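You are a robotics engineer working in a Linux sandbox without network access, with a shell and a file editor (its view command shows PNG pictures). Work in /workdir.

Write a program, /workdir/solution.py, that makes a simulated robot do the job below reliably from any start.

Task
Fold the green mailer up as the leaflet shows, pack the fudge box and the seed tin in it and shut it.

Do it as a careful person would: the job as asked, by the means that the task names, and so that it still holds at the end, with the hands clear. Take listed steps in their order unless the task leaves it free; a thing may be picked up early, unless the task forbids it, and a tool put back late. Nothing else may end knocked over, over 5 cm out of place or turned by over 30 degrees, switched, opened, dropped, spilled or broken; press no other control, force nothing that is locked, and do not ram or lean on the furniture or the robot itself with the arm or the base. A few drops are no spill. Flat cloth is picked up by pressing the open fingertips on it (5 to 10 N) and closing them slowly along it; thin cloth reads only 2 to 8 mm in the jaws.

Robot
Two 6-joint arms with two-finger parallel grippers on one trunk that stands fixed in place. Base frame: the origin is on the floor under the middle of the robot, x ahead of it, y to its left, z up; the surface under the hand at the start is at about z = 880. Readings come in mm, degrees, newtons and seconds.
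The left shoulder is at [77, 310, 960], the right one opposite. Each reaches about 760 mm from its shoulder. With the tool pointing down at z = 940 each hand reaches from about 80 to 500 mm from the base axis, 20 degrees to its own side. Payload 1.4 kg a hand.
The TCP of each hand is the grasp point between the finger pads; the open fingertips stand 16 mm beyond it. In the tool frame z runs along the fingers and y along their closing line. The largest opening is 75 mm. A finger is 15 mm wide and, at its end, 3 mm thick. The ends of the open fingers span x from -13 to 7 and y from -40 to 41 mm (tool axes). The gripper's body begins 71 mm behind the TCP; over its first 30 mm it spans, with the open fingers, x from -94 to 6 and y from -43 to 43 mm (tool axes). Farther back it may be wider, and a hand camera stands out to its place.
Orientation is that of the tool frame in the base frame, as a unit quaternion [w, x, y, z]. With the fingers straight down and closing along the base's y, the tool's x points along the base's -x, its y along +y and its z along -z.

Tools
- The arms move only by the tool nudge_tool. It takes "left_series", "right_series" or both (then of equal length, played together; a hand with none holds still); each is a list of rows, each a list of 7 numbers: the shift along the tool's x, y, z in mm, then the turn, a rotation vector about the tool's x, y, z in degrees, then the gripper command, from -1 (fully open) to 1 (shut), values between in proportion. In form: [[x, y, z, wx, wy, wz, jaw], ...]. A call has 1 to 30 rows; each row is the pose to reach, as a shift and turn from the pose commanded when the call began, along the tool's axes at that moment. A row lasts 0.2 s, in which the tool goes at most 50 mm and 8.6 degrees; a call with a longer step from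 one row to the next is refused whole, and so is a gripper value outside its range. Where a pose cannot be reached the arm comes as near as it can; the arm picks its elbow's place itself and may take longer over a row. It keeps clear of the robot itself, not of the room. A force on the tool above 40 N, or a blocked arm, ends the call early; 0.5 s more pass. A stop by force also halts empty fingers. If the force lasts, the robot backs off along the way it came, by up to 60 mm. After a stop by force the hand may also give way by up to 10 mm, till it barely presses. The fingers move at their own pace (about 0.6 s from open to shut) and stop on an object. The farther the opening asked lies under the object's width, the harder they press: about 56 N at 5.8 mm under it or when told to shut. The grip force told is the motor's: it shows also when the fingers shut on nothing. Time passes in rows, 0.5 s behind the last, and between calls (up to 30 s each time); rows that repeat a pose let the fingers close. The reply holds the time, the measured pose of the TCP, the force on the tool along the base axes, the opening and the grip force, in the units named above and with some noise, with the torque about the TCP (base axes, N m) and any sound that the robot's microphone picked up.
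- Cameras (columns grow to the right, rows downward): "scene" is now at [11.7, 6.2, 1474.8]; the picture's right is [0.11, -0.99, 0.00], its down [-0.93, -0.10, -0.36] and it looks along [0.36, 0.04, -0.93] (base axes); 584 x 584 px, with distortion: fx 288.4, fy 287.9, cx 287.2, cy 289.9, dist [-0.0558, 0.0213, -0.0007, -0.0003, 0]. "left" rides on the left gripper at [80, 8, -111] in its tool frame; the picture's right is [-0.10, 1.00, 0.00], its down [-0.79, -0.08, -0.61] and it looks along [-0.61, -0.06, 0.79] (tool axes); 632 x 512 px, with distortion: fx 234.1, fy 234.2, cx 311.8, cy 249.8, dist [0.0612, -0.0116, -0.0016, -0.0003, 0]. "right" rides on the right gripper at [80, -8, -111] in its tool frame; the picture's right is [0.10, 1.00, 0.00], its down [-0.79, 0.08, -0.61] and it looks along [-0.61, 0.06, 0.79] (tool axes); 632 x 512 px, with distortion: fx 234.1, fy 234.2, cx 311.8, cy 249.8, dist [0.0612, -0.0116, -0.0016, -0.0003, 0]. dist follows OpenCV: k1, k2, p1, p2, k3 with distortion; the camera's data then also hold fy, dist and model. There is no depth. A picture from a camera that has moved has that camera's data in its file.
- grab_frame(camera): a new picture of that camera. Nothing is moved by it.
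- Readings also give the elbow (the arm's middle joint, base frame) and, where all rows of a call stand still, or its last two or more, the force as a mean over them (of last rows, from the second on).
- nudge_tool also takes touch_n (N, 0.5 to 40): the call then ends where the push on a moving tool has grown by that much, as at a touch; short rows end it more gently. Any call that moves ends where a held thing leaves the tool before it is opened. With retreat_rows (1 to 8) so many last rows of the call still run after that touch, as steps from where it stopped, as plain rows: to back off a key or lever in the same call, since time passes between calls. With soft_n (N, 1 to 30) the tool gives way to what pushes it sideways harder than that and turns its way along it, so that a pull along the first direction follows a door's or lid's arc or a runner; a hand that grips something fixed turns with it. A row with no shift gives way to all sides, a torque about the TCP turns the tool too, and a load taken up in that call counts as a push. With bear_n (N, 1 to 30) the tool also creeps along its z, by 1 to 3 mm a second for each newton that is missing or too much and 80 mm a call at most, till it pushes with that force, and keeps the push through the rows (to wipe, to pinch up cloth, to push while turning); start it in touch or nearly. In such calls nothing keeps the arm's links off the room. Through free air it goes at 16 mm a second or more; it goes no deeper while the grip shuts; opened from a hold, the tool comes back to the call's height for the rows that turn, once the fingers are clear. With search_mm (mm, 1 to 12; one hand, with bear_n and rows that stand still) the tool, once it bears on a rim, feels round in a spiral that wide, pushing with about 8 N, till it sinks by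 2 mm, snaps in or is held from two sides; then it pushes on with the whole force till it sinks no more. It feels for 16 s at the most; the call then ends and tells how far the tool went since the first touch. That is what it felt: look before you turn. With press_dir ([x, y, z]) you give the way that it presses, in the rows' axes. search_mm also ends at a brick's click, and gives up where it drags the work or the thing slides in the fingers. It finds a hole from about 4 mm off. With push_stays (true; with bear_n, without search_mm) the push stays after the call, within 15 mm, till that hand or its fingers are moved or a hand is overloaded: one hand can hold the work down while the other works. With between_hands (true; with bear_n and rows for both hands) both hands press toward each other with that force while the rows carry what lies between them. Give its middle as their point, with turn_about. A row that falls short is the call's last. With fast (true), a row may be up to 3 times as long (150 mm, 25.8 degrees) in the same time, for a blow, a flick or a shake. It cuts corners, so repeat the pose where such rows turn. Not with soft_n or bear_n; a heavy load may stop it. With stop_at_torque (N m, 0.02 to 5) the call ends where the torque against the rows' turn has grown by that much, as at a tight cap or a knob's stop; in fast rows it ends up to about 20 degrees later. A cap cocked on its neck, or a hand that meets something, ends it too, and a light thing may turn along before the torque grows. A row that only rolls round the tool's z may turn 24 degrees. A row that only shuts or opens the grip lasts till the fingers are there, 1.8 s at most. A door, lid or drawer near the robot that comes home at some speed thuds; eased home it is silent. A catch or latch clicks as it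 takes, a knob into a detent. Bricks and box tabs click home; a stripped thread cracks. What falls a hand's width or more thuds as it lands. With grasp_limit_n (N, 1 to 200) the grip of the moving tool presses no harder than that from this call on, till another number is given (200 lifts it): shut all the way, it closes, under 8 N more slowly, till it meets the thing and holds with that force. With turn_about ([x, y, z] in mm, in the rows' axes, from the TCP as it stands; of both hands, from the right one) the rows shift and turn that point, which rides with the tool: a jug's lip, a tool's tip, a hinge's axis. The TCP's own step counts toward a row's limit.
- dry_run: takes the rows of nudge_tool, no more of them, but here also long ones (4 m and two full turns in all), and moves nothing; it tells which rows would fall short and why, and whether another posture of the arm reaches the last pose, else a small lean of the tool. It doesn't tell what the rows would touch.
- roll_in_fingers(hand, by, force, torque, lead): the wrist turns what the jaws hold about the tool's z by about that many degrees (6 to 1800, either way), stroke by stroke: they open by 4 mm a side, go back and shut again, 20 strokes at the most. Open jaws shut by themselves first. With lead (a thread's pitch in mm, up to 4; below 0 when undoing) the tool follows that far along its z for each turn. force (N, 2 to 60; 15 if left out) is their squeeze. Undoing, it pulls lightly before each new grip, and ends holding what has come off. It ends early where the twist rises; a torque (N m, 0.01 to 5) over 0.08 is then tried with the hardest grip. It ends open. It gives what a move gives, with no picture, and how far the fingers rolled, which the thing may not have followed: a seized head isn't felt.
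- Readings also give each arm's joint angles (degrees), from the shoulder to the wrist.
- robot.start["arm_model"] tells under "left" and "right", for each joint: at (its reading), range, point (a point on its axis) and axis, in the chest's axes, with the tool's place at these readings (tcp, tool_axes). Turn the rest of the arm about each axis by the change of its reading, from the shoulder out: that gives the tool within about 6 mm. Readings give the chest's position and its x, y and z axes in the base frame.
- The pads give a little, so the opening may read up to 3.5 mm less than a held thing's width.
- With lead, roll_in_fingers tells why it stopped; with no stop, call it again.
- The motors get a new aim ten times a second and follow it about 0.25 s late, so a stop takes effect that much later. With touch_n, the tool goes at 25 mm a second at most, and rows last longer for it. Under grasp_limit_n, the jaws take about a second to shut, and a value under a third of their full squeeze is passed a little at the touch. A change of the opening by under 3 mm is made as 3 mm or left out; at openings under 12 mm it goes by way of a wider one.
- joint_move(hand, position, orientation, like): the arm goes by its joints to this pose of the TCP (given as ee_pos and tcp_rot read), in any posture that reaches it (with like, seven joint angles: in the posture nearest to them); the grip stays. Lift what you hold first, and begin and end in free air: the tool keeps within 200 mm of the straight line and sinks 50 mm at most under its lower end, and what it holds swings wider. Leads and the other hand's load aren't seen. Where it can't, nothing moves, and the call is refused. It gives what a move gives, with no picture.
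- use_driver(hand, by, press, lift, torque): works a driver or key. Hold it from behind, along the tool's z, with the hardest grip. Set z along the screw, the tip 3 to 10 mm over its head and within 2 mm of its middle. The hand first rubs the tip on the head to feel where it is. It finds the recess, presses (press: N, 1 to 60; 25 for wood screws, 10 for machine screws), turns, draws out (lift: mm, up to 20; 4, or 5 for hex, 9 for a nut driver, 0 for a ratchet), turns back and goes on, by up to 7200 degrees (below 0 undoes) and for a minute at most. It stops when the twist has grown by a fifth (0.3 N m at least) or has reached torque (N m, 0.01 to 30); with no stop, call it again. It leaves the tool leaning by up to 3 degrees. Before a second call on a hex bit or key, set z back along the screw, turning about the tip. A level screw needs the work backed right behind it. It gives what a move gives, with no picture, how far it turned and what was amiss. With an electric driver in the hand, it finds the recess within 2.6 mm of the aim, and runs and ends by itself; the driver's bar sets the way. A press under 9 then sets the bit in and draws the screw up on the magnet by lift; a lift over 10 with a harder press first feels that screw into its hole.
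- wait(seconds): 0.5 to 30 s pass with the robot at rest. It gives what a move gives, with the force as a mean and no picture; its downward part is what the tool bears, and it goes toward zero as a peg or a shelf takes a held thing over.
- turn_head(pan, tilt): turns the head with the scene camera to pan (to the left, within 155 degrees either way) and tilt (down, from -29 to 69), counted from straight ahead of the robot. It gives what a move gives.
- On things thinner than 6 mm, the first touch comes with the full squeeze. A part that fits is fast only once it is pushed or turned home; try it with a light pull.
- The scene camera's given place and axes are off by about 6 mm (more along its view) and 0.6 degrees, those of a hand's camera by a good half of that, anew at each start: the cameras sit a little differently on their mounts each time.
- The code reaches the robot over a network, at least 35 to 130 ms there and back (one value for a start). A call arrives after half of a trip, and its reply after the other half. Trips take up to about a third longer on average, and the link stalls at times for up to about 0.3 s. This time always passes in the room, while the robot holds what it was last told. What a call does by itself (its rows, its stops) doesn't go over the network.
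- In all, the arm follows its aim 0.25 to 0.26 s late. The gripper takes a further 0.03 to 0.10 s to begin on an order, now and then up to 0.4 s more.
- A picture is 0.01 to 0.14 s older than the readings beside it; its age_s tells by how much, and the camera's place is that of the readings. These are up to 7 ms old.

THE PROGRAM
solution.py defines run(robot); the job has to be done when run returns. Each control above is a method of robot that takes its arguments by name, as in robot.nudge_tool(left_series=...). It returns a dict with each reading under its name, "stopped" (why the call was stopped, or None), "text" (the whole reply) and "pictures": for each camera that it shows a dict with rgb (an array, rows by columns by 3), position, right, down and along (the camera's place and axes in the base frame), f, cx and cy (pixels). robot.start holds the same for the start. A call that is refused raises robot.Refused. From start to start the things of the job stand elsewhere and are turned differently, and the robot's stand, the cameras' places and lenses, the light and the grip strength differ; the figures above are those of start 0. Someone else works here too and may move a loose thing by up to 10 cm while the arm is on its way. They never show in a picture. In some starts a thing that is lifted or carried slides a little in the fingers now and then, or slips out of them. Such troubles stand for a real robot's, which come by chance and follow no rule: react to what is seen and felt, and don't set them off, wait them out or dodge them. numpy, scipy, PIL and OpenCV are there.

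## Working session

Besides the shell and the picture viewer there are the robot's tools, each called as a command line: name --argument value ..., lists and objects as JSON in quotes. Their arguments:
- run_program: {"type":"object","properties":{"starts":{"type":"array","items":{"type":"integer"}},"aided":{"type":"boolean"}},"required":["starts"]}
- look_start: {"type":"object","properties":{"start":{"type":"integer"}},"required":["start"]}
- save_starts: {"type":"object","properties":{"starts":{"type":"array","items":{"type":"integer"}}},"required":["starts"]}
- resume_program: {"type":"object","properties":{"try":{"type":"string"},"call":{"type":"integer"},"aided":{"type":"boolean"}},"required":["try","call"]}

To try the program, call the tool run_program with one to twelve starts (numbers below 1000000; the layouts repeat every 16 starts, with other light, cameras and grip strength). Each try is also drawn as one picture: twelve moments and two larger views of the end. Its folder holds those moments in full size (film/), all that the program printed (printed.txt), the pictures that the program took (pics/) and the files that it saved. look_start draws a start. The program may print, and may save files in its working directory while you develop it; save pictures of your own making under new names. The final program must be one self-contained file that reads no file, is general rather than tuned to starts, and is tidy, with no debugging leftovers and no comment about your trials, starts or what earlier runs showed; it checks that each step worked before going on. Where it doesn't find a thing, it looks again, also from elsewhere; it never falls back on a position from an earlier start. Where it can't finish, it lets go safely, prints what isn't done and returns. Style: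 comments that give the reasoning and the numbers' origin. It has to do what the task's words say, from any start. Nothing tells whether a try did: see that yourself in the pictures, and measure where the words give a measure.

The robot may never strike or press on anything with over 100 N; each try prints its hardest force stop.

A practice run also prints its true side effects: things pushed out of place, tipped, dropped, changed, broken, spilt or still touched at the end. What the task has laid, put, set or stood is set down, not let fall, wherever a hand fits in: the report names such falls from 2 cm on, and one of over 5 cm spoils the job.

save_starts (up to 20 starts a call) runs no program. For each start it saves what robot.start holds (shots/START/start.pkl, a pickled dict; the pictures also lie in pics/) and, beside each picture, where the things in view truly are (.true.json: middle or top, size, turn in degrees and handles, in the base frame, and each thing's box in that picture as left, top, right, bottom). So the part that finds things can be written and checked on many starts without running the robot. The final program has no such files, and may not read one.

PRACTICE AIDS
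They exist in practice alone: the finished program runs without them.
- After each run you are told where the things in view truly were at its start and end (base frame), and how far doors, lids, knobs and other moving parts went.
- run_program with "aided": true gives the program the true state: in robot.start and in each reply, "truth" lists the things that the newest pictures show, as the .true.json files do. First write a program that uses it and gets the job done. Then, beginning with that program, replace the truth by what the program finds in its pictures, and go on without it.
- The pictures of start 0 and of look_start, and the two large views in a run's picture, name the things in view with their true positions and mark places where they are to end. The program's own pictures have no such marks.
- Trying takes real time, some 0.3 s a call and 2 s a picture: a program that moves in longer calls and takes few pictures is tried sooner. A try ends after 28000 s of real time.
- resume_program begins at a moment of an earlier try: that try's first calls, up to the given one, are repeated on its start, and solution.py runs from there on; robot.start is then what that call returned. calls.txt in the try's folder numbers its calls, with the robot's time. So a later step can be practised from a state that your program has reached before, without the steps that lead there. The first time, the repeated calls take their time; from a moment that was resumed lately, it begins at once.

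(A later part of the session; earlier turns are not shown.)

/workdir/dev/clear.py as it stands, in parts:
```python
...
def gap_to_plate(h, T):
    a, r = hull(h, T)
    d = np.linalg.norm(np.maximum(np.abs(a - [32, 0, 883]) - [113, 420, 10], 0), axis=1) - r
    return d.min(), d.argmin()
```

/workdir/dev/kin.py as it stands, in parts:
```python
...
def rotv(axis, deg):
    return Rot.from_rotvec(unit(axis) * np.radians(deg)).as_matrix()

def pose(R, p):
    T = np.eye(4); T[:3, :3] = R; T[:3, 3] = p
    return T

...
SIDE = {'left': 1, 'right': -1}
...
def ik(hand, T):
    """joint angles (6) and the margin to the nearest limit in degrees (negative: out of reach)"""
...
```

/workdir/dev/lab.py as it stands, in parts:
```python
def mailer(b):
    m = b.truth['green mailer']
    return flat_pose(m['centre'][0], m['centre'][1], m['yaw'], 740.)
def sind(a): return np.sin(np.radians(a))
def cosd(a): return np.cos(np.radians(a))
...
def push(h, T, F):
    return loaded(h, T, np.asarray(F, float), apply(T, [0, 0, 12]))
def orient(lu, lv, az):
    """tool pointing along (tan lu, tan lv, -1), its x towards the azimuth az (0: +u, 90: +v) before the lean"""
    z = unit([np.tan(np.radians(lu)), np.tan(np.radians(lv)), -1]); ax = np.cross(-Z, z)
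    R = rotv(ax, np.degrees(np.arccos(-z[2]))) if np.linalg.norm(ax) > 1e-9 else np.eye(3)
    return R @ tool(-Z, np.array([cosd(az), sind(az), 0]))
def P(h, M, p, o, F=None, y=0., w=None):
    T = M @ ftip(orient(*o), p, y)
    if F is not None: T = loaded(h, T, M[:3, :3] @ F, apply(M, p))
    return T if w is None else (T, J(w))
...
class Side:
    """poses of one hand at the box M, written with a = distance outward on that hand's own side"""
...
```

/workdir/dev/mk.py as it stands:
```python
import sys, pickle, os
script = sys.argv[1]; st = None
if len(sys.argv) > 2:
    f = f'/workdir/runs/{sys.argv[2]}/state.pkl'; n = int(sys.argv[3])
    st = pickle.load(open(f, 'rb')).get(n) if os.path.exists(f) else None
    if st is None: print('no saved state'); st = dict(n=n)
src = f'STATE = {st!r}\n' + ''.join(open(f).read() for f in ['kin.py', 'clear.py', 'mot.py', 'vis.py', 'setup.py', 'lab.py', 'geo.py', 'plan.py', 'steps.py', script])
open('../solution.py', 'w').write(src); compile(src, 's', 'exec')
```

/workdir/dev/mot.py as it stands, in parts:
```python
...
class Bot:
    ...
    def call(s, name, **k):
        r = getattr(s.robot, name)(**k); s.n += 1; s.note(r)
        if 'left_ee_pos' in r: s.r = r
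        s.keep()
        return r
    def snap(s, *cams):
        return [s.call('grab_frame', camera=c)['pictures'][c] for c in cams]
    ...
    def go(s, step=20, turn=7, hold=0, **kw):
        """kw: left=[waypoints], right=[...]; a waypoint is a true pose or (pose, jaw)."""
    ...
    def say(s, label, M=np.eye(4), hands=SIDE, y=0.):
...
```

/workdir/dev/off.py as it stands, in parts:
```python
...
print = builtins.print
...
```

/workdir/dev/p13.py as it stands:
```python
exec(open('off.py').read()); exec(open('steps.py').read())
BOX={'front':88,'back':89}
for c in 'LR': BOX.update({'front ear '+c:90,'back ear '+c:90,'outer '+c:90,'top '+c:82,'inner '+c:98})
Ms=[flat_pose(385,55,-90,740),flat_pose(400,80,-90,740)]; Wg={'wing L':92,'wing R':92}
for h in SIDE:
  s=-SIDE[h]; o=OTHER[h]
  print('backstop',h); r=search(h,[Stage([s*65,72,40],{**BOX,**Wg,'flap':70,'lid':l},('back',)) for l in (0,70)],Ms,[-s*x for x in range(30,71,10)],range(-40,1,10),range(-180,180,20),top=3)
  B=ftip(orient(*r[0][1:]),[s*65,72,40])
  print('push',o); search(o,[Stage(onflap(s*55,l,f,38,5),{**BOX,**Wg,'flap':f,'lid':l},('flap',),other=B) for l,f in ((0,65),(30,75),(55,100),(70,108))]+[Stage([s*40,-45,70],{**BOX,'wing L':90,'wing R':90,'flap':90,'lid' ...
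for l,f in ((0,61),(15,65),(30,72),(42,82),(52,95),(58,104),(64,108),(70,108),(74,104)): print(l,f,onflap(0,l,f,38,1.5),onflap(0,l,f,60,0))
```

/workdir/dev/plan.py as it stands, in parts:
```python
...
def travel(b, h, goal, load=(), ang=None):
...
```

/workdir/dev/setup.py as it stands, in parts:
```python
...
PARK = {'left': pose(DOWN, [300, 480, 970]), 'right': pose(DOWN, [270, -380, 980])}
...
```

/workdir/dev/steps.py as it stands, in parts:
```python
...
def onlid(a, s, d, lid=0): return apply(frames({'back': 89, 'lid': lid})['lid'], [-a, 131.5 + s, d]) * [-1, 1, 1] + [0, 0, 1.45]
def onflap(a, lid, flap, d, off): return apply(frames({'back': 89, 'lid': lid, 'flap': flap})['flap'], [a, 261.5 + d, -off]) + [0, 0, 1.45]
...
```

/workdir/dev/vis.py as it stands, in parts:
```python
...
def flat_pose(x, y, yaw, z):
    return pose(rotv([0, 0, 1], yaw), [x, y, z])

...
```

resume_program --try "039_start0" --call 289 --aided true

```text
start 0: the program ran to its end; ended at 441 s after 11 calls; force stops 0; side effects: none; picture: runs/040_start0/film.png
truly, at the start (base frame, mm): green mailer middle [352.0, 92.0, 741.0], turned -76.0 degrees; fudge box middle [465.0, -228.0, 759.0], turned 94.0 degrees; green mailer inside top [356.0, 93.0, 743.0], turned -76.0 degrees; seed tin middle [565.0, -226.0, 758.0], turned 87.0 degrees; coffee bean beaker middle [390.0, -600.0, 920.0], turned 90.0 degrees; sponge middle [535.0, -505.0, 896.0]; green mailer left inner wall middle [299.0, 298.0, 741.0], turned to 0.0 degrees (shut 90.0, open 0.0); green mailer left wall top middle [308.0, 263.0, 741.0], turned to 0.0 degrees (shut 90.0, open 0.0); green mailer left outer wall middle [317.0, 229.0, 741.0], turned to 0.0 degrees (shut 90.0, open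 0.0); green mailer left back ear middle [413.0, 247.0, 741.0], turned to 0.0 degrees (shut 90.0, open 0.0); green mailer left front ear middle [224.0, 198.0, 741.0], turned to -0.0 degrees (shut 90.0, open 0.0); green mailer left lid wing middle [513.0, 259.0, 741.0], turned to 0.0 degrees (shut 90.0, open 0.0); gift board middle [515.0, -227.0, 744.0], turned 91.0 degrees
truly, at the end (base frame, mm): green mailer middle [393.0, 77.0, 741.0], turned -105.0 degrees; fudge box middle [400.0, 105.0, 753.0], turned -15.0 degrees; green mailer inside top [396.0, 76.0, 743.0], turned -105.0 degrees; seed tin middle [387.0, 36.0, 752.0], turned -14.0 degrees; green mailer right back ear middle [400.0, -34.0, 772.0], turned to 89.6 degrees (shut 90.0, open 0.0); green mailer front wall middle [328.0, 94.0, 774.0], turned to 89.5 degrees (shut 90.0, open 0.0); green mailer back wall middle [456.0, 60.0, 774.0], turned to 91.1 degrees (shut 90.0, open 0.0); green mailer right inner wall middle [366.0, -21.0, 775.0], turned to 97.8 degrees (shut 90.0, open 0.0); green mailer right wall top middle [365.0, -25.0, 807.0], turned to 81.5 degrees (shut 90.0, open 0.0); green mailer right outer wall middle [365.0, -28.0, 774.0], turned to 89.6 degrees (shut 90.0, open 0.0); green mailer right lid wing middle [409.0, -22.0, 873.0], turned to 102.9 degrees (shut 90.0, open 0.0); green mailer lid middle [455.0, 60.0, 871.0], turned to -0.9 degrees (shut 90.0, open 0.0); green mailer tuck flap middle [431.0, 67.0, 950.0], turned to 61.6 degrees (shut 90.0, open 0.0); green mailer left front ear middle [384.0, 188.0, 773.0], turned to 89.6 degrees (shut 90.0, open 0.0); green mailer left wall top middle [420.0, 179.0, 807.0], turned to 79.8 degrees (shut 90.0, open 0.0); green mailer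 left inner wall middle [419.0, 175.0, 776.0], turned to 99.5 degrees (shut 90.0, open 0.0)
truly, parts that move: green mailer left inner wall turns from 90 (shut) to 0 (open) degrees: 0 at the start, 0 to 99.6 on the way, 99.5 at the end; green mailer left wall top turns from 90 (shut) to 0 (open) degrees: 0 at the start, 0 to 79.8 on the way, 79.8 at the end; green mailer left outer wall turns from 90 (shut) to 0 (open) degrees: 0 at the start, 0 to 89.7 on the way, 89.7 at the end; green mailer left back ear turns from 90 (shut) to 0 (open) degrees: 0 at the start, 0 to 89.6 on the way, 89.6 at the end; green mailer left front ear turns from 90 (shut) to 0 (open) degrees: -0 at the start, -0 to 89.6 on the way, 89.6 at the end; green mailer left lid wing turns from 90 (shut) to 0 (open) degrees: 0 at the start, 0 to 93.6 on the way, 88.9 at the end; green mailer right lid wing turns from 90 (shut) to 0 (open) degrees: 1.1 at the start, 1.1 to 172 on the way, 102.9 at the end; green mailer right wall top turns from 90 (shut) to 0 (open) degrees: 81.4 at the start, 81.4 to 81.5 on the way, 81.5 at the end
```

```bash
cd /workdir/dev; ./lg
```

```text
/workdir/runs/040_start0
[291 428.1] backstop r:[68.1 71.9 39.6] d[-3.1 -0.9  0.4] F[-2  7 -3] w0.0 M[396, 76, 741] -104.0 0 BW=89.6 FW=89.5 LLW=88.9 RLW=103.0 TF=61.5
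[293 433.7] close 0 61 l:[ 45.4  38.  217.5] d[-0.4  1.   1.4] F[3 5 2] w0.0 r:[67.9 71.4 39.2] d[-2.9 -0.4  0.8] F[ 0  4 -1] w0.0 M[395, 76, 741] -104.0 0 BW=89.7 FW=89.5 LLW=88.9 RLW=103.0 TF=61.5
[294 435.9] close 30 72 l:[ 44.6 -32.7 176.1] d[ 0.1 -2.1 -0.8] F[-1 -2 -1] w0.0 r:[67.6 70.3 39. ] d[-2.5 -1.4  1.3] F[-2  4 -3] w0.0 M[395, 76, 741] -104.0 0 BW=91.1 FW=89.5 LLW=88.9 RLW=102.9 TF=62.6
[295 437.6] close 52 95 l:[ 46.1 -54.7 121.5] d[-0.7  0.3 -0.7] F[0 0 2] w0.0 r:[68.5 67.1 38.7] d[-3.  -2.2  2.1] F[-1  4  0] w0.0 M[393, 77, 741] -105.0 0 BW=91.1 FW=89.5 LLW=88.9 RLW=102.9 TF=61.6
[296 437.6] seen M[393, 77, 741] -105.0 0 BW=91.1 FW=89.5 LLW=88.9 RLW=102.9 TF=61.6
[297 438.8] close 60 106 l:[ 47.5 -49.9 103.5] d[-1.2  0.9 -0.2] F[0 0 2] w0.0 r:[68.2 65.9 40.1] d[-2.5 -3.   1. ] F[-1  2  0] w0.0 M[393, 77, 741] -105.0 0 BW=91.1 FW=89.5 LLW=88.9 RLW=102.9 TF=61.6
[298 439.8] close 68 108 l:[ 48.1 -49.6  85.9] d[-1.3  0.5  0.9] F[1 1 2] w0.0 r:[68.2 65.8 40.1] d[-2.6 -2.9  1. ] F[0 2 0] w0.0 M[393, 77, 741] -105.0 0 BW=91.1 FW=89.5 LLW=88.9 RLW=102.9 TF=61.6
[299 439.8] seen M[393, 77, 741] -105.0 0 BW=91.1 FW=89.5 LLW=88.9 RLW=102.9 TF=61.6
[300 440.9] close 73 104 l:[ 47.4 -55.3  74.4] d[-1.   0.5 -0. ] F[-2 -1  1] w0.0 r:[68.2 66.4 40.3] d[-2.7 -1.5  0.5] F[ 1 -3  1] w0.0 M[393, 77, 741] -105.0 0 BW=91.1 FW=89.5 RLW=102.9 TF=61.6
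```

```bash
cd /workdir/dev; cat >> steps.py <<'E'
def straddle(H, lid, flap, lu, r=40, az=180):
    A, B = onlid(0, 130 - r, -1.5, lid), onflap(0, lid, flap, r, 1.5)
    return H((A + B) / 2, rotv(U, lid + flap / 2 - 90) @ orient(lu, 0, az), w=np.linalg.norm(A - B))
def on_lid(H, lid, lv, lu, w, s=90, off=0, F=None, az=180):
    return H(onlid(0, s, -1.5 - off, lid) - w / 2 * np.array([0, cosd(lv), sind(lv)]), rotv(U, lv) @ orient(lu, 0, az), F, w=w)
E
cat > p14.py <<'E'
exec(open('p13.py').read().split('for h in SIDE')[0])
for h in SIDE:
 for az in (0,180):
  for lu in (20,30,40):
    out=[]
    for M in Ms+[flat_pose(393,77,-105,740)]:
      H=Side(h,M); W=[(on_lid(H,0,0,lu,75,150,15),0,61),(on_lid(H,0,0,lu,75,112,10),0,61),(on_lid(H,30,0,lu,75,100),30,61),(straddle(H,56,61,lu,az=180),56,61),(straddle(H,60,108,lu),60,108),(straddle(H,72,108,lu),72,108)]
      if az==0: W=[((T@pose(rotv(Z,180),[0,0,0]),j),l,f) for (T,j),l,f in W]
      out.append(([int(ik(h,T)[1]) for (T,j),l,f in W], int(min(gap_to_plate(h,T)[0] for (T,j),l,f in W))))
    print(h,az,lu,out)
E
python3 p14.py
```

```text
left 0 20 [([6, 5, 1, 0, 0, 0], 89), ([10, 10, 7, 6, 4, 4], 102), ([9, 19, 23, 23, 23, 23], 97)]
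left 0 30 [([8, 8, 4, 3, 3, 4], 85), ([12, 12, 10, 9, 8, 9], 95), ([13, 22, 28, 28, 28, 27], 103)]
left 0 40 [([9, 9, 6, 4, 6, 7], 77), ([14, 14, 12, 11, 11, 12], 90), ([15, 24, 32, 32, 33, 31], 110)]
left 180 20 [([13, 23, 35, 40, 47, 34], 88), ([11, 21, 34, 39, 45, 32], 100), ([4, 15, 28, 33, 42, 27], 98)]
left 180 30 [([22, 31, 44, 49, 39, 27], 87), ([19, 29, 41, 46, 39, 25], 100), ([8, 18, 31, 36, 39, 24], 100)]
left 180 40 [([31, 40, 52, 52, 33, 21], 88), ([27, 36, 48, 50, 33, 20], 99), ([11, 21, 33, 37, 38, 23], 105)]
right 0 20 [([-7, -7, -12, -14, -14, -12], 89), ([-9, -9, -14, -16, -15, -13], 102), ([-25, -26, -32, -35, -33, -32], 76)]
right 0 30 [([-6, -7, -12, -14, -11, -8], 91), ([-8, -9, -13, -16, -12, -9], 102), ([-25, -26, -32, -35, -29, -26], 74)]
right 0 40 [([-7, -7, -12, -15, -9, -5], 80), ([-9, -9, -14, -17, -10, -6], 94), ([-27, -27, -34, -37, -27, -21], 65)]
right 180 20 [([-8, 5, 30, 35, 69, 58], 88), ([-24, -11, 21, 30, 66, 66], 100), ([-10, 3, 28, 36, 59, 59], 94)]
right 180 30 [([10, 25, 43, 49, 59, 48], 87), ([-4, 8, 40, 46, 67, 56], 100), ([14, 28, 48, 54, 71, 64], 87)]
right 180 40 [([30, 43, 57, 57, 50, 40], 88), ([15, 29, 54, 58, 58, 48], 101), ([40, 53, 65, 68, 59, 53], 80)]
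```

```bash
cd /workdir/dev; cat > e34.py <<'E'

def run(robot):
    b = Bot(robot); M = mailer(b); H = Side('left', M); lu = 30
    travel(b, 'right', P('right', M, [190, 20, 110], (-35, 20, 0)))
    travel(b, 'left', on_lid(H, 0, 0, lu, 75, 160, 15))
    def do(label, way, **k):
        b.go(left=way, step=14, **k); b.say(label, M, ['left'])
    do('hooked', [on_lid(H, 0, 0, lu, 75, 112, 12)])
    do('lid 30', [on_lid(H, l, 0, lu, 75, 112 - l / 3) for l in (0, 15, 30)])
    do('lid 56', [on_lid(H, 43, 0, lu, 75, 95), straddle(H, 56, 61, lu)])
    do('squeeze 85', [straddle(H, 58, 73, lu), straddle(H, 58, 85, lu)], hold=1)
    do('squeeze 108', [straddle(H, 59, 97, lu), straddle(H, 60, 108, lu)], hold=1); b.snap('right')
    do('lid 66', [straddle(H, 66, 108, lu)], hold=1)
    do('lid 73', [straddle(H, 73, 108, lu)], hold=1); b.snap('right')
E
python3 mk.py e34.py 039_start0 289
```

```text
(no output)
```

resume_program --try "039_start0" --call 289 --aided true

```text
start 0: the program ran to its end; ended at 440 s after 11 calls; force stops 0; side effects: gift box lid is still touched; gift box flap is still touched; picture: runs/041_start0/film.png
truly, at the start (base frame, mm): green mailer middle [352.0, 92.0, 741.0], turned -76.0 degrees; fudge box middle [465.0, -228.0, 759.0], turned 94.0 degrees; green mailer inside top [356.0, 93.0, 743.0], turned -76.0 degrees; seed tin middle [565.0, -226.0, 758.0], turned 87.0 degrees; coffee bean beaker middle [390.0, -600.0, 920.0], turned 90.0 degrees; sponge middle [535.0, -505.0, 896.0]; green mailer left inner wall middle [299.0, 298.0, 741.0], turned to 0.0 degrees (shut 90.0, open 0.0); green mailer left wall top middle [308.0, 263.0, 741.0], turned to 0.0 degrees (shut 90.0, open 0.0); green mailer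 left outer wall middle [317.0, 229.0, 741.0], turned to 0.0 degrees (shut 90.0, open 0.0); green mailer left back ear middle [413.0, 247.0, 741.0], turned to 0.0 degrees (shut 90.0, open 0.0); green mailer left front ear middle [224.0, 198.0, 741.0], turned to -0.0 degrees (shut 90.0, open 0.0); green mailer left lid wing middle [513.0, 259.0, 741.0], turned to 0.0 degrees (shut 90.0, open 0.0); gift board middle [515.0, -227.0, 744.0], turned 91.0 degrees
truly, at the end (base frame, mm): green mailer middle [357.0, 82.0, 756.0], turned -101.0 degrees; fudge box middle [370.0, 111.0, 766.0], turned -12.0 degrees; green mailer inside top [361.0, 81.0, 757.0], turned -101.0 degrees; seed tin middle [360.0, 39.0, 765.0], turned -11.0 degrees; green mailer lid middle [395.0, 74.0, 855.0], turned to 52.8 degrees (shut 90.0, open 0.0); green mailer tuck flap middle [331.0, 87.0, 888.0], turned to 85.6 degrees (shut 90.0, open 0.0); green mailer front wall middle [300.0, 93.0, 803.0], turned to 89.5 degrees (shut 90.0, open 0.0); green mailer left lid wing middle [395.0, 173.0, 840.0], turned to 88.8 degrees (shut 90.0, open 0.0); green mailer right lid wing middle [358.0, -12.0, 841.0], turned to 102.7 degrees (shut 90.0, open 0.0); green mailer back wall middle [428.0, 67.0, 773.0], turned to 89.6 degrees (shut 90.0, open 0.0); green mailer left wall top middle [392.0, 182.0, 820.0], turned to 79.8 degrees (shut 90.0, open 0.0); green mailer right wall top middle [350.0, -24.0, 820.0], turned to 81.5 degrees (shut 90.0, open 0.0); green mailer left outer wall middle [386.0, 187.0, 788.0], turned to 89.7 degrees (shut 90.0, open 0.0); green mailer right inner wall middle [344.0, -19.0, 789.0], turned to 97.8 degrees (shut 90.0, open 0.0); green mailer right outer wall middle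 [343.0, -26.0, 788.0], turned to 89.6 degrees (shut 90.0, open 0.0); green mailer right front ear middle [308.0, -16.0, 795.0], turned to 89.6 degrees (shut 90.0, open 0.0)
truly, parts that move: green mailer left inner wall turns from 90 (shut) to 0 (open) degrees: 0 at the start, 0 to 99.5 on the way, 99.5 at the end; green mailer left wall top turns from 90 (shut) to 0 (open) degrees: 0 at the start, 0 to 79.8 on the way, 79.8 at the end; green mailer left outer wall turns from 90 (shut) to 0 (open) degrees: 0 at the start, 0 to 89.7 on the way, 89.7 at the end; green mailer left back ear turns from 90 (shut) to 0 (open) degrees: 0 at the start, 0 to 0 on the way, 0 at the end; green mailer left front ear turns from 90 (shut) to 0 (open) degrees: -0 at the start, -0 to -0 on the way, -0 at the end; green mailer left lid wing turns from 90 (shut) to 0 (open) degrees: 0 at the start, 0 to 89 on the way, 88.8 at the end; green mailer right lid wing turns from 90 (shut) to 0 (open) degrees: 103.1 at the start, 102.7 to 103.1 on the way, 102.7 at the end; green mailer tuck flap turns from 90 (shut) to 0 (open) degrees: 61.5 at the start, 61.2 to 99.7 on the way, 85.6 at the end
```

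```bash
cd /workdir/dev; ./lg
```

```text
/workdir/runs/041_start0
[292 430.7] hooked l:[  1.   43.9 176.2] d[-1.   1.7  1.9] F[1 7 1] w74.8 M[398, 75, 741] -103.0 0 BW=89.1 FW=89.5 LLW=89.0 RLW=103.1 TF=61.5
[293 432.5] lid 30 l:[  1.8 -10.1 156.3] d[-1.8 -8.   0.1] F[0 6 0] w75.0 M[370, 81, 742] -103.0 0 BW=91.2 FW=89.5 LLW=88.9 L=6.7 RLW=102.8 TF=61.2
   near l 4 rack/flap:-12@3 rack/lid:-1@3 body/flap:3@3
[294 433.9] lid 56 l:[  1.7 -27.4 127.4] d[ -1.7 -12.9  -5.3] F[ 0 -2 10] w70.4 M[354, 84, 741] -103.0 0 BW=91.2 FW=89.5 LLW=88.8 L=10.9 RLW=102.7 TF=72.2
   near l 4 rack/flap:-9@3 rack/lid:1@2
   >> ['stopped in row 4 (left hand): the held thing left the tool; the commanded pose is now the measured one']
[295 435.6] squeeze 85 l:[  3.8 -11.7 127.5] d[0. 0. 0.] F[0 2 3] w58.1 M[354, 83, 741] -102.0 0 BW=91.2 FW=89.5 LLW=88.8 L=10.6 RLW=102.7 TF=85.5
   near l 5 rack/flap:-10@4 rack/lid:1@2
[296 437.2] squeeze 108 l:[  3.1 -13.1 120.4] d[ -3.1 -18.4 -16. ] F[-2 -3 16] w55.8 M[354, 83, 742] -102.0 0 BW=91.1 FW=89.5 LLW=88.8 L=16.9 RLW=102.7 TF=94.8
   near l 2 rack/flap:-5@1
[298 438.2] lid 66 l:[  3.7 -10.1 118.4] d[ -3.7 -24.8 -24.6] F[ 0 -3 17] w55.8 M[354, 82, 742] -102.0 0 BW=90.2 FW=89.5 LLW=88.8 L=21.4 RLW=102.7 TF=99.7
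   near l 3 rack/flap:-5@2
[299 439.4] lid 73 l:[  4.2 -24.1  99.1] d[ -4.2 -13.4 -18. ] F[-1 -4 10] w55.4 M[357, 82, 756] -101.0 13 BW=89.7 FW=89.5 LLW=88.8 L=52.8 RLW=102.7 TF=85.6
```

```bash
cd /workdir/dev; cat >> steps.py <<'E'
def on_corner(H, lid, flap, lu, w, off=0, F=None, d=14):
    return H(onflap(0, lid, flap, d, 1.5) + [0, w / 2, off], orient(lu, 0, 180), F, w=w)
E
cat > e34.py <<'E'

def run(robot):
    b = Bot(robot); M = mailer(b); H = Side('left', M); lu = 25
    travel(b, 'right', P('right', M, [190, 20, 110], (-35, 20, 0)))
    travel(b, 'left', on_corner(H, 0, 61, lu, 68, 30))
    def do(label, way, **k):
        b.go(left=way, step=12, **k); b.say(label, M, ['left'])
    do('on top', [on_corner(H, 0, 61, lu, 68, 2, [0, -1, -5])])
    do('lid 25', [on_corner(H, l, 61, lu, 68, 0, [0, -2, -F]) for l, F in ((8, 7), (16, 6), (25, 5))])
    do('lid 50', [on_corner(H, l, 61, lu, 68, 1, [0, -1, -F]) for l, F in ((37, 4), (50, 3))])
    do('straddle', [straddle(H, 56, 61, lu)])
    do('squeeze 85', [straddle(H, 58, 73, lu), straddle(H, 58, 85, lu)], hold=1)
    do('squeeze 108', [straddle(H, 59, 97, lu), straddle(H, 60, 108, lu)], hold=1); b.snap('right')
    do('lid 66', [straddle(H, 66, 108, lu)], hold=1)
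    do('lid 73', [straddle(H, 73, 108, lu)], hold=1); b.snap('right')
E
python3 mk.py e34.py 039_start0 289
```

```text
(no output)
```

resume_program --try "039_start0" --call 289 --aided true

```text
start 0: the program crashed; ended at 425 s after 1 calls; force stops 0; side effects: none; picture: runs/042_start0/film.png
truly, at the start (base frame, mm): green mailer middle [352.0, 92.0, 741.0], turned -76.0 degrees; fudge box middle [465.0, -228.0, 759.0], turned 94.0 degrees; green mailer inside top [356.0, 93.0, 743.0], turned -76.0 degrees; seed tin middle [565.0, -226.0, 758.0], turned 87.0 degrees; coffee bean beaker middle [390.0, -600.0, 920.0], turned 90.0 degrees; sponge middle [535.0, -505.0, 896.0]; green mailer left inner wall middle [299.0, 298.0, 741.0], turned to 0.0 degrees (shut 90.0, open 0.0); green mailer left wall top middle [308.0, 263.0, 741.0], turned to 0.0 degrees (shut 90.0, open 0.0); green mailer left outer wall middle [317.0, 229.0, 741.0], turned to 0.0 degrees (shut 90.0, open 0.0); green mailer left back ear middle [413.0, 247.0, 741.0], turned to 0.0 degrees (shut 90.0, open 0.0); green mailer left front ear middle [224.0, 198.0, 741.0], turned to -0.0 degrees (shut 90.0, open 0.0); green mailer left lid wing middle [513.0, 259.0, 741.0], turned to 0.0 degrees (shut 90.0, open 0.0); gift board middle [515.0, -227.0, 744.0], turned 91.0 degrees
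truly, at the end (base frame, mm): green mailer middle [398.0, 75.0, 741.0], turned -103.0 degrees; fudge box middle [405.0, 104.0, 753.0], turned -13.0 degrees; green mailer inside top [402.0, 74.0, 743.0], turned -103.0 degrees; seed tin middle [394.0, 35.0, 752.0], turned -13.0 degrees; green mailer tuck flap middle [444.0, 65.0, 951.0], turned to 61.5 degrees (shut 90.0, open 0.0); green mailer left lid wing middle [464.0, 160.0, 874.0], turned to 89.0 degrees (shut 90.0, open 0.0); green mailer right wall top middle [375.0, -27.0, 807.0], turned to 81.5 degrees (shut 90.0, open 0.0); green mailer right lid wing middle [423.0, -24.0, 874.0], turned to 103.1 degrees (shut 90.0, open 0.0); green mailer right outer wall middle [374.0, -31.0, 774.0], turned to 89.6 degrees (shut 90.0, open 0.0); green mailer right inner wall middle [375.0, -24.0, 775.0], turned to 97.8 degrees (shut 90.0, open 0.0); green mailer right front ear middle [339.0, -19.0, 773.0], turned to 89.6 degrees (shut 90.0, open 0.0); green mailer lid middle [466.0, 60.0, 871.0], turned to -1.1 degrees (shut 90.0, open 0.0); green mailer left wall top middle [421.0, 178.0, 807.0], turned to 79.8 degrees (shut 90.0, open 0.0); green mailer left inner wall middle [421.0, 174.0, 776.0], turned to 99.5 degrees (shut 90.0, open 0.0); green mailer left back ear middle [457.0, 170.0, 773.0], turned to 89.6 degrees (shut 90.0, open 0.0); green mailer left outer wall middle [422.0, 181.0, 774.0], turned to 89.7 degrees (shut 90.0, open 0.0)
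truly, parts that move: green mailer left inner wall turns from 90 (shut) to 0 (open) degrees: 0 at the start, 0 to 99.5 on the way, 99.5 at the end; green mailer left wall top turns from 90 (shut) to 0 (open) degrees: 0 at the start, 0 to 79.8 on the way, 79.8 at the end; green mailer left outer wall turns from 90 (shut) to 0 (open) degrees: 0 at the start, 0 to 89.7 on the way, 89.7 at the end; green mailer left back ear turns from 90 (shut) to 0 (open) degrees: 0 at the start, 0 to 89.6 on the way, 89.6 at the end; green mailer left front ear turns from 90 (shut) to 0 (open) degrees: -0 at the start, -0 to -0 on the way, -0 at the end; green mailer left lid wing turns from 90 (shut) to 0 (open) degrees: 0 at the start, 0 to 89 on the way, 89 at the end; green mailer right lid wing turns from 90 (shut) to 0 (open) degrees: 103.1 at the start, 103.1 to 103.1 on the way, 103.1 at the end; green mailer tuck flap turns from 90 (shut) to 0 (open) degrees: 61.5 at the start, 61.5 to 61.5 on the way, 61.5 at the end
Traceback (most recent call last):
  File "solution.py", line 672, in run
    travel(b, 'left', on_corner(H, 0, 61, lu, 68, 30))
    ~~~~~~^^^^^^^^^^^^^^^^^^^^^^^^^^^^^^^^^^^^^^^^^^^^
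  File "solution.py", line 589, in travel
    rows = [(b.told(h, Ts[min(np.searchsorted(c, u * c[-1] - 1e-9), len(Ts) - 1)]), jaw) for u in t]
             ~~~~~~^^^^^^^^^^^^^^^^^^^^^^^^^^^^^^^^^^^^^^^^^^^^^^^^^^^^^^^^^^^^^^^
  File "solution.py", line 129, in told
    if m < -1: raise ValueError(f'out of reach {h} {q} {m}')
               ^^^^^^^^^^^^^^^^^^^^^^^^^^^^^^^^^^^^^^^^^^^^^
ValueError: out of reach left [ 20.1  53.5  24.4  90.4  61.  -51.6] -2.353016960919831
```

```bash
cd /workdir/dev; ./lg
```

```text
/workdir/runs/042_start0
cat: /workdir/runs/042_start0/log.txt: No such file or directory
```

```bash
cd /workdir/dev; sed -i 's/lu = 25/lu = 35/; s/68, 30))/68, 22))/' e34.py; python3 - <<'E'
exec(open('p13.py').read().split('for h in SIDE')[0])
H=Side('left',flat_pose(398,75,-103,740)); print(ik('left',on_corner(H,0,61,35,68,22)[0]))
E
python3 mk.py e34.py 039_start0 289
```

```text
(array([ 22. ,  60.5,  13.8,  99.5,  55.5, -79.1]), np.float64(-11.508330731363856))
```

resume_program --try "039_start0" --call 289 --aided true

```text
start 0: the program crashed; ended at 425 s after 1 calls; force stops 0; side effects: none; picture: runs/043_start0/film.png
truly, at the start (base frame, mm): green mailer middle [352.0, 92.0, 741.0], turned -76.0 degrees; fudge box middle [465.0, -228.0, 759.0], turned 94.0 degrees; green mailer inside top [356.0, 93.0, 743.0], turned -76.0 degrees; seed tin middle [565.0, -226.0, 758.0], turned 87.0 degrees; coffee bean beaker middle [390.0, -600.0, 920.0], turned 90.0 degrees; sponge middle [535.0, -505.0, 896.0]; green mailer left inner wall middle [299.0, 298.0, 741.0], turned to 0.0 degrees (shut 90.0, open 0.0); green mailer left wall top middle [308.0, 263.0, 741.0], turned to 0.0 degrees (shut 90.0, open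 0.0); green mailer left outer wall middle [317.0, 229.0, 741.0], turned to 0.0 degrees (shut 90.0, open 0.0); green mailer left back ear middle [413.0, 247.0, 741.0], turned to 0.0 degrees (shut 90.0, open 0.0); green mailer left front ear middle [224.0, 198.0, 741.0], turned to -0.0 degrees (shut 90.0, open 0.0); green mailer left lid wing middle [513.0, 259.0, 741.0], turned to 0.0 degrees (shut 90.0, open 0.0); gift board middle [515.0, -227.0, 744.0], turned 91.0 degrees
truly, at the end (base frame, mm): green mailer middle [398.0, 75.0, 741.0], turned -103.0 degrees; fudge box middle [405.0, 104.0, 753.0], turned -13.0 degrees; green mailer inside top [402.0, 74.0, 743.0], turned -103.0 degrees; seed tin middle [394.0, 35.0, 752.0], turned -13.0 degrees; green mailer tuck flap middle [444.0, 65.0, 951.0], turned to 61.5 degrees (shut 90.0, open 0.0); green mailer left lid wing middle [464.0, 160.0, 874.0], turned to 89.0 degrees (shut 90.0, open 0.0); green mailer right wall top middle [375.0, -27.0, 807.0], turned to 81.5 degrees (shut 90.0, open 0.0); green mailer right lid wing middle [423.0, -24.0, 874.0], turned to 103.1 degrees (shut 90.0, open 0.0); green mailer right outer wall middle [374.0, -31.0, 774.0], turned to 89.6 degrees (shut 90.0, open 0.0); green mailer right inner wall middle [375.0, -24.0, 775.0], turned to 97.8 degrees (shut 90.0, open 0.0); green mailer right front ear middle [339.0, -19.0, 773.0], turned to 89.6 degrees (shut 90.0, open 0.0); green mailer lid middle [466.0, 60.0, 871.0], turned to -1.1 degrees (shut 90.0, open 0.0); green mailer left wall top middle [421.0, 178.0, 807.0], turned to 79.8 degrees (shut 90.0, open 0.0); green mailer left inner wall middle [421.0, 174.0, 776.0], turned to 99.5 degrees (shut 90.0, open 0.0); green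 mailer left back ear middle [457.0, 170.0, 773.0], turned to 89.6 degrees (shut 90.0, open 0.0); green mailer left outer wall middle [422.0, 181.0, 774.0], turned to 89.7 degrees (shut 90.0, open 0.0)
truly, parts that move: green mailer left inner wall turns from 90 (shut) to 0 (open) degrees: 0 at the start, 0 to 99.5 on the way, 99.5 at the end; green mailer left wall top turns from 90 (shut) to 0 (open) degrees: 0 at the start, 0 to 79.8 on the way, 79.8 at the end; green mailer left outer wall turns from 90 (shut) to 0 (open) degrees: 0 at the start, 0 to 89.7 on the way, 89.7 at the end; green mailer left back ear turns from 90 (shut) to 0 (open) degrees: 0 at the start, 0 to 89.6 on the way, 89.6 at the end; green mailer left front ear turns from 90 (shut) to 0 (open) degrees: -0 at the start, -0 to -0 on the way, -0 at the end; green mailer left lid wing turns from 90 (shut) to 0 (open) degrees: 0 at the start, 0 to 89 on the way, 89 at the end; green mailer right lid wing turns from 90 (shut) to 0 (open) degrees: 103.1 at the start, 103.1 to 103.1 on the way, 103.1 at the end; green mailer tuck flap turns from 90 (shut) to 0 (open) degrees: 61.5 at the start, 61.5 to 61.5 on the way, 61.5 at the end
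Traceback (most recent call last):
  File "solution.py", line 672, in run
    travel(b, 'left', on_corner(H, 0, 61, lu, 68, 22))
    ~~~~~~^^^^^^^^^^^^^^^^^^^^^^^^^^^^^^^^^^^^^^^^^^^^
  File "solution.py", line 589, in travel
    rows = [(b.told(h, Ts[min(np.searchsorted(c, u * c[-1] - 1e-9), len(Ts) - 1)]), jaw) for u in t]
             ~~~~~~^^^^^^^^^^^^^^^^^^^^^^^^^^^^^^^^^^^^^^^^^^^^^^^^^^^^^^^^^^^^^^^
  File "solution.py", line 129, in told
    if m < -1: raise ValueError(f'out of reach {h} {q} {m}')
               ^^^^^^^^^^^^^^^^^^^^^^^^^^^^^^^^^^^^^^^^^^^^^
ValueError: out of reach left [ 19.4  56.7  21.4  92.2  52.8 -63.1] -4.176408233617508
```

```bash
cd /workdir/dev; ./lg
```

```text
/workdir/runs/043_start0
cat: /workdir/runs/043_start0/log.txt: No such file or directory
```

```bash
cd /workdir/dev; cat > p14.py <<'E'
exec(open('p13.py').read().split('for h in SIDE')[0])
def on_corner(H, lid, flap, lu, w, off=0, F=None, d=14, lv=0):
    return H(onflap(0, lid, flap, d, 1.5) + [0, w / 2 * cosd(lv), off + w / 2 * sind(lv)], rotv(U, lv) @ orient(lu, 0, 180), F, w=w)
for h in SIDE:
 for lv in (0,15):
  for lu in (25,35,45):
    out=[]
    for M in Ms+[flat_pose(398,75,-103,740)]:
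      H=Side(h,M); W=[on_corner(H,0,61,lu,68,22,lv=lv),on_corner(H,0,61,lu,68,0,lv=lv),on_corner(H,50,61,lu,68,0,lv=lv),straddle(H,56,61,lu),straddle(H,72,108,lu)]
      out.append([int(ik(h,T)[1]) for (T,j) in W])
    print(h,lv,lu,out)
E
python3 p14.py
```

```text
left 0 25 [[4, 11, 40, 45, 30], [0, 8, 38, 42, 28], [-12, -10, 31, 35, 26]]
left 0 35 [[16, 21, 49, 53, 23], [11, 17, 45, 50, 22], [-11, 1, 34, 38, 24]]
left 0 45 [[26, 31, 48, 47, 19], [20, 25, 46, 45, 19], [0, 6, 37, 38, 23]]
left 15 25 [[31, 36, 57, 45, 30], [29, 34, 56, 42, 28], [23, 28, 46, 35, 26]]
left 15 35 [[39, 44, 55, 53, 23], [36, 41, 56, 50, 22], [27, 32, 42, 38, 24]]
left 15 45 [[47, 51, 49, 47, 19], [43, 48, 50, 45, 19], [29, 34, 38, 38, 23]]
right 0 25 [[-23, -16, 37, 42, 53], [-38, -32, 31, 38, 61], [-20, -14, 38, 44, 63]]
right 0 35 [[-4, 2, 50, 56, 44], [-19, -13, 47, 53, 52], [2, 9, 55, 61, 57]]
right 0 45 [[14, 21, 54, 53, 37], [0, 6, 55, 54, 44], [26, 33, 64, 63, 47]]
right 15 25 [[7, 15, 53, 42, 53], [-7, 0, 50, 38, 61], [3, 10, 50, 44, 63]]
right 15 35 [[26, 33, 66, 56, 44], [10, 17, 63, 53, 52], [26, 33, 66, 61, 57]]
right 15 45 [[44, 51, 63, 53, 37], [29, 35, 65, 54, 44], [49, 56, 66, 63, 47]]
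```

```bash
cd /workdir/dev; python3 - <<'E'
s=open('steps.py').read(); s=s[:s.index('def on_corner')]+'''def on_corner(H, lid, flap, lu, w, off=0, F=None, d=14):
    lv = 15 - lid / 4
    return H(onflap(0, lid, flap, d, 1.5) + [0, w / 2 * cosd(lv), off + w / 2 * sind(lv)], rotv(U, lv) @ orient(lu, 0, 180), F, w=w)
'''; open('steps.py','w').write(s)
E
sed -i 's/lu = 35/lu = 27/' e34.py; python3 mk.py e34.py 039_start0 289
```

```text
(no output)
```

resume_program --try "039_start0" --call 289 --aided true

```text
start 0: the program ran to its end; ended at 442 s after 12 calls; force stops 0; side effects: gift box lid is still touched; gift box flap is still touched; picture: runs/044_start0/film.png
truly, at the start (base frame, mm): green mailer middle [352.0, 92.0, 741.0], turned -76.0 degrees; fudge box middle [465.0, -228.0, 759.0], turned 94.0 degrees; green mailer inside top [356.0, 93.0, 743.0], turned -76.0 degrees; seed tin middle [565.0, -226.0, 758.0], turned 87.0 degrees; coffee bean beaker middle [390.0, -600.0, 920.0], turned 90.0 degrees; sponge middle [535.0, -505.0, 896.0]; green mailer left inner wall middle [299.0, 298.0, 741.0], turned to 0.0 degrees (shut 90.0, open 0.0); green mailer left wall top middle [308.0, 263.0, 741.0], turned to 0.0 degrees (shut 90.0, open 0.0); green mailer left outer wall middle [317.0, 229.0, 741.0], turned to 0.0 degrees (shut 90.0, open 0.0); green mailer left back ear middle [413.0, 247.0, 741.0], turned to 0.0 degrees (shut 90.0, open 0.0); green mailer left front ear middle [224.0, 198.0, 741.0], turned to -0.0 degrees (shut 90.0, open 0.0); green mailer left lid wing middle [513.0, 259.0, 741.0], turned to 0.0 degrees (shut 90.0, open 0.0); gift board middle [515.0, -227.0, 744.0], turned 91.0 degrees
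truly, at the end (base frame, mm): green mailer middle [414.0, 71.0, 741.0], turned -103.0 degrees; fudge box middle [420.0, 100.0, 753.0], turned -13.0 degrees; green mailer inside top [418.0, 70.0, 743.0], turned -103.0 degrees; seed tin middle [409.0, 31.0, 752.0], turned -12.0 degrees; green mailer tuck flap middle [344.0, 87.0, 810.0], turned to 82.2 degrees (shut 90.0, open 0.0); green mailer front wall middle [349.0, 86.0, 774.0], turned to 89.5 degrees (shut 90.0, open 0.0); green mailer lid middle [416.0, 70.0, 822.0], turned to 75.0 degrees (shut 90.0, open 0.0); green mailer right wall top middle [390.0, -32.0, 807.0], turned to 81.5 degrees (shut 90.0, open 0.0); green mailer left lid wing middle [431.0, 167.0, 799.0], turned to 88.9 degrees (shut 90.0, open 0.0); green mailer right lid wing middle [389.0, -17.0, 799.0], turned to 102.7 degrees (shut 90.0, open 0.0); green mailer left wall top middle [438.0, 173.0, 807.0], turned to 79.8 degrees (shut 90.0, open 0.0); green mailer right front ear middle [354.0, -23.0, 773.0], turned to 89.6 degrees (shut 90.0, open 0.0); green mailer right outer wall middle [390.0, -35.0, 774.0], turned to 89.6 degrees (shut 90.0, open 0.0); green mailer right inner wall middle [391.0, -28.0, 775.0], turned to 97.8 degrees (shut 90.0, open 0.0); green mailer left outer wall middle [438.0, 177.0, 774.0], turned to 89.7 degrees (shut 90.0, open 0.0); green mailer back wall middle [478.0, 56.0, 774.0], turned to 91.2 degrees (shut 90.0, open 0.0)
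truly, parts that move: green mailer left inner wall turns from 90 (shut) to 0 (open) degrees: 0 at the start, 0 to 99.5 on the way, 99.5 at the end; green mailer left wall top turns from 90 (shut) to 0 (open) degrees: 0 at the start, 0 to 79.8 on the way, 79.8 at the end; green mailer left outer wall turns from 90 (shut) to 0 (open) degrees: 0 at the start, 0 to 89.7 on the way, 89.7 at the end; green mailer left back ear turns from 90 (shut) to 0 (open) degrees: 0 at the start, 0 to 0 on the way, 0 at the end; green mailer left front ear turns from 90 (shut) to 0 (open) degrees: -0 at the start, -0 to -0 on the way, -0 at the end; green mailer left lid wing turns from 90 (shut) to 0 (open) degrees: 0 at the start, 0 to 89 on the way, 88.9 at the end; green mailer right lid wing turns from 90 (shut) to 0 (open) degrees: 103.1 at the start, 102.7 to 103.1 on the way, 102.7 at the end; green mailer tuck flap turns from 90 (shut) to 0 (open) degrees: 61.5 at the start, 61.5 to 87.4 on the way, 82.2 at the end
```

```bash
cd /workdir/dev; ./lg
```

```text
/workdir/runs/044_start0
[292 430.7] on top l:[ -2.   80.5 207.5] d[-1.5  0.6 -1.3] F[ 0 -3  2] w67.8 M[398, 75, 741] -103.0 0 BW=89.2 LLW=89.0 RLW=103.0 TF=86.2
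[293 432.7] lid 25 l:[ -2.5  24.5 185.6] d[-1.2 -2.9 -0.6] F[1 5 4] w67.8 M[398, 75, 741] -103.0 0 BW=91.2 FW=89.5 LLW=89.0 L=19.8 RLW=102.9 TF=84.9
[294 434.3] lid 50 l:[ -1.8 -17.4 146.8] d[-0.6  0.9  0.4] F[1 4 3] w67.8 M[398, 75, 741] -103.0 0 BW=91.2 FW=89.5 LLW=89.0 L=34.8 RLW=102.9 TF=87.4
[295 436.2] straddle l:[  0.4 -35.4 122.8] d[-0.4 -4.9 -0.8] F[-1  2  2] w69.0 M[398, 75, 741] -103.0 0 BW=91.2 FW=89.5 LLW=89.0 L=50.9 RLW=102.8 TF=73.3
[296 438.2] squeeze 85 l:[  1.5 -41.1 110.4] d[-1.5  4.   1.2] F[0 1 2] w60.7 M[398, 75, 741] -103.0 0 BW=91.2 FW=89.5 LLW=89.0 L=58.4 RLW=102.8 TF=79.6
[297 439.6] squeeze 108 l:[  0.9 -35.8 101.8] d[-0.9  4.3  2.6] F[0 1 1] w49.5 M[410, 72, 741] -103.0 0 FW=89.5 LLW=88.9 L=64.7 RLW=102.8 TF=82.5
[299 440.9] lid 66 l:[  1.  -38.7  90.5] d[-1.   3.8  3.4] F[1 1 0] w49.5 M[410, 72, 741] -103.0 0 FW=89.5 LLW=88.9 L=70.3 RLW=102.8 TF=82.5
[300 442.1] lid 73 l:[  2.4 -38.7  80.4] d[-2.4  1.2  0.7] F[0 2 1] w49.6 M[414, 71, 741] -103.0 0 FW=89.5 LLW=88.9 L=75.0 RLW=102.7 TF=82.2
```

```bash
cd /workdir/dev; cat > e35.py <<'E'

def run(robot):
    b = Bot(robot); M = mailer(b); H = Side('left', M); lu = 27; ob = (-50, -15, -100)
    S = lambda F, v=71: P('right', M, [25, v, 42], ob, [0, -F, 0])
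    travel(b, 'right', (P('right', M, [60, 95, 75], ob), 1)); b.go(right=[S(0, 84), S(0)]); b.say('backstop', M)
    def do(label, way, F, **k):
        b.go(left=[(push('left', T, M[:3, :3] @ [0, F, 0]), j) for T, j in way], right=[S(F)], step=12, **k); b.say(label, M)
    do('squeeze 85', [straddle(H, 52, 85, lu)], 2, hold=1)
    do('squeeze 108', [straddle(H, 55, 97, lu), straddle(H, 57, 109, lu)], 4, hold=1); b.snap('right')
    do('lid 66', [straddle(H, 66, 109, lu)], 4, hold=1)
    do('lid 73', [straddle(H, 73, 108, lu)], 3, hold=1); b.snap('right')
E
python3 mk.py e35.py 044_start0 295
```

```text
(no output)
```

resume_program --try "044_start0" --call 295 --aided true

```text
start 0: the program ran to its end; ended at 446 s after 8 calls; force stops 0; side effects: gift box back is still touched; gift box lid is still touched; gift box flap is still touched; picture: runs/045_start0/film.png
truly, at the start (base frame, mm): green mailer middle [352.0, 92.0, 741.0], turned -76.0 degrees; fudge box middle [465.0, -228.0, 759.0], turned 94.0 degrees; green mailer inside top [356.0, 93.0, 743.0], turned -76.0 degrees; seed tin middle [565.0, -226.0, 758.0], turned 87.0 degrees; coffee bean beaker middle [390.0, -600.0, 920.0], turned 90.0 degrees; sponge middle [535.0, -505.0, 896.0]; green mailer left inner wall middle [299.0, 298.0, 741.0], turned to 0.0 degrees (shut 90.0, open 0.0); green mailer left wall top middle [308.0, 263.0, 741.0], turned to 0.0 degrees (shut 90.0, open 0.0); green mailer left outer wall middle [317.0, 229.0, 741.0], turned to 0.0 degrees (shut 90.0, open 0.0); green mailer left back ear middle [413.0, 247.0, 741.0], turned to 0.0 degrees (shut 90.0, open 0.0); green mailer left front ear middle [224.0, 198.0, 741.0], turned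 to -0.0 degrees (shut 90.0, open 0.0); green mailer left lid wing middle [513.0, 259.0, 741.0], turned to 0.0 degrees (shut 90.0, open 0.0); gift board middle [515.0, -227.0, 744.0], turned 91.0 degrees
truly, at the end (base frame, mm): green mailer middle [396.0, 76.0, 741.0], turned -103.0 degrees; fudge box middle [403.0, 104.0, 753.0], turned -13.0 degrees; green mailer inside top [400.0, 75.0, 743.0], turned -103.0 degrees; seed tin middle [392.0, 35.0, 752.0], turned -13.0 degrees; green mailer tuck flap middle [342.0, 88.0, 816.0], turned to 111.7 degrees (shut 90.0, open 0.0); green mailer back wall middle [461.0, 61.0, 774.0], turned to 91.2 degrees (shut 90.0, open 0.0); green mailer lid middle [399.0, 75.0, 826.0], turned to 71.6 degrees (shut 90.0, open 0.0); green mailer front wall middle [331.0, 91.0, 774.0], turned to 89.5 degrees (shut 90.0, open 0.0); green mailer right lid wing middle [371.0, -13.0, 803.0], turned to 102.8 degrees (shut 90.0, open 0.0); green mailer right inner wall middle [373.0, -23.0, 775.0], turned to 97.8 degrees (shut 90.0, open 0.0); green mailer right wall top middle [373.0, -27.0, 807.0], turned to 81.5 degrees (shut 90.0, open 0.0); green mailer right outer wall middle [372.0, -30.0, 774.0], turned to 89.6 degrees (shut 90.0, open 0.0); green mailer left lid wing middle [413.0, 172.0, 803.0], turned to 89.0 degrees (shut 90.0, open 0.0); green mailer left wall top middle [420.0, 178.0, 807.0], turned to 79.8 degrees (shut 90.0, open 0.0); green mailer right front ear middle [337.0, -19.0, 773.0], turned to 89.6 degrees (shut 90.0, open 0.0); green mailer left outer wall middle [421.0, 181.0, 774.0], turned to 89.7 degrees (shut 90.0, open 0.0)
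truly, parts that move: green mailer left inner wall turns from 90 (shut) to 0 (open) degrees: 0 at the start, 0 to 99.5 on the way, 99.5 at the end; green mailer left wall top turns from 90 (shut) to 0 (open) degrees: 0 at the start, 0 to 79.8 on the way, 79.8 at the end; green mailer left outer wall turns from 90 (shut) to 0 (open) degrees: 0 at the start, 0 to 89.7 on the way, 89.7 at the end; green mailer left back ear turns from 90 (shut) to 0 (open) degrees: 0 at the start, 0 to 0 on the way, 0 at the end; green mailer left front ear turns from 90 (shut) to 0 (open) degrees: -0 at the start, -0 to -0 on the way, -0 at the end; green mailer left lid wing turns from 90 (shut) to 0 (open) degrees: 0 at the start, 0 to 89 on the way, 89 at the end; green mailer right lid wing turns from 90 (shut) to 0 (open) degrees: 103.1 at the start, 102.8 to 103.1 on the way, 102.8 at the end; green mailer tuck flap turns from 90 (shut) to 0 (open) degrees: 61.5 at the start, 61.5 to 111.7 on the way, 111.7 at the end
```

```bash
cd /workdir/dev; ./lg
```

```text
/workdir/runs/045_start0
[297 440.7] backstop l:[  0.6 -36.7 122.6] d[-0.6 -3.7 -0.6] F[0 3 2] w71.2 r:[28.4 73.6 40.7] d[-3.4 -2.6  1.3] F[-3  6 -3] w0.0 M[397, 76, 741] -103.0 0 BW=91.2 FW=89.5 LLW=89.0 L=51.1 RLW=102.8 TF=72.4
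[298 441.9] squeeze 85 l:[  0.3 -33.  122.4] d[-0.   9.2  2. ] F[-1  1  0] w61.4 r:[28.2 71.6 41.2] d[-2.7 -6.4  1.3] F[ 3 -1  0] w0.0 M[396, 76, 741] -103.0 0 BW=91.2 FW=89.5 LLW=89.0 L=52.8 RLW=102.8 TF=81.9
[299 443.6] squeeze 108 l:[ -1.3 -29.6 109. ] d[ 1.3 15.1  8.5] F[0 1 2] w48.6 r:[27.9 71.  40.9] d[ -2.  -11.4   2.4] F[ 3 -1  0] w0.0 M[396, 76, 741] -103.0 0 BW=91.2 FW=89.5 LLW=89.0 L=58.4 RLW=102.8 TF=110.7
[301 444.9] lid 66 l:[ -0.2 -34.6  93.3] d[ 0.1 13.1  9.8] F[0 0 1] w48.6 r:[27.9 71.  40.9] d[ -2.  -11.4   2.4] F[ 3 -1  0] w0.0 M[396, 76, 741] -103.0 0 BW=91.2 FW=89.5 LLW=89.0 L=65.8 RLW=102.8 TF=111.7
[302 446.1] lid 73 l:[ -0.2 -37.3  81.4] d[0.  8.6 7. ] F[-2 -1  3] w48.6 r:[27.7 71.5 41.3] d[-2.  -9.1  1.7] F[ 2 -1  2] w0.0 M[396, 76, 741] -103.0 0 BW=91.2 FW=89.5 LLW=89.0 L=71.6 RLW=102.8 TF=111.7
```

```bash
cd /workdir/dev; cat > e36.py <<'E'

def run(robot):
    b = Bot(robot); M = mailer(b); H = Side('left', M); lu = 27
    def do(label, way, **k):
        b.go(left=way, step=8, **k); b.say(label, M, ['left'])
    do('lid 76', [on_lid(H, 74, 25, lu, 50), on_lid(H, 77, 10, lu, 50)], hold=1)
    do('lid 84', [on_lid(H, 84, 0, lu, 50)], hold=1)
    do('lid 90', [on_lid(H, 90, -8, lu, 50, F=[0, 0, -3])], hold=1)
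    do('press', [on_lid(H, 91, -8, lu, 50, F=[0, 0, -10])], hold=6); b.snap('right')
    do('up', [on_lid(H, 90, -8, lu, 50, off=o) for o in (0, 8, 25, 60)], hold=2)
    travel(b, 'right', PARK['right']); b.snap('scene'); b.say('seen', M, [])
    b.call('wait', seconds=3); b.snap('scene'); b.say('seen', M, [])
E
python3 mk.py e36.py 045_start0 303
```

```text
(no output)
```

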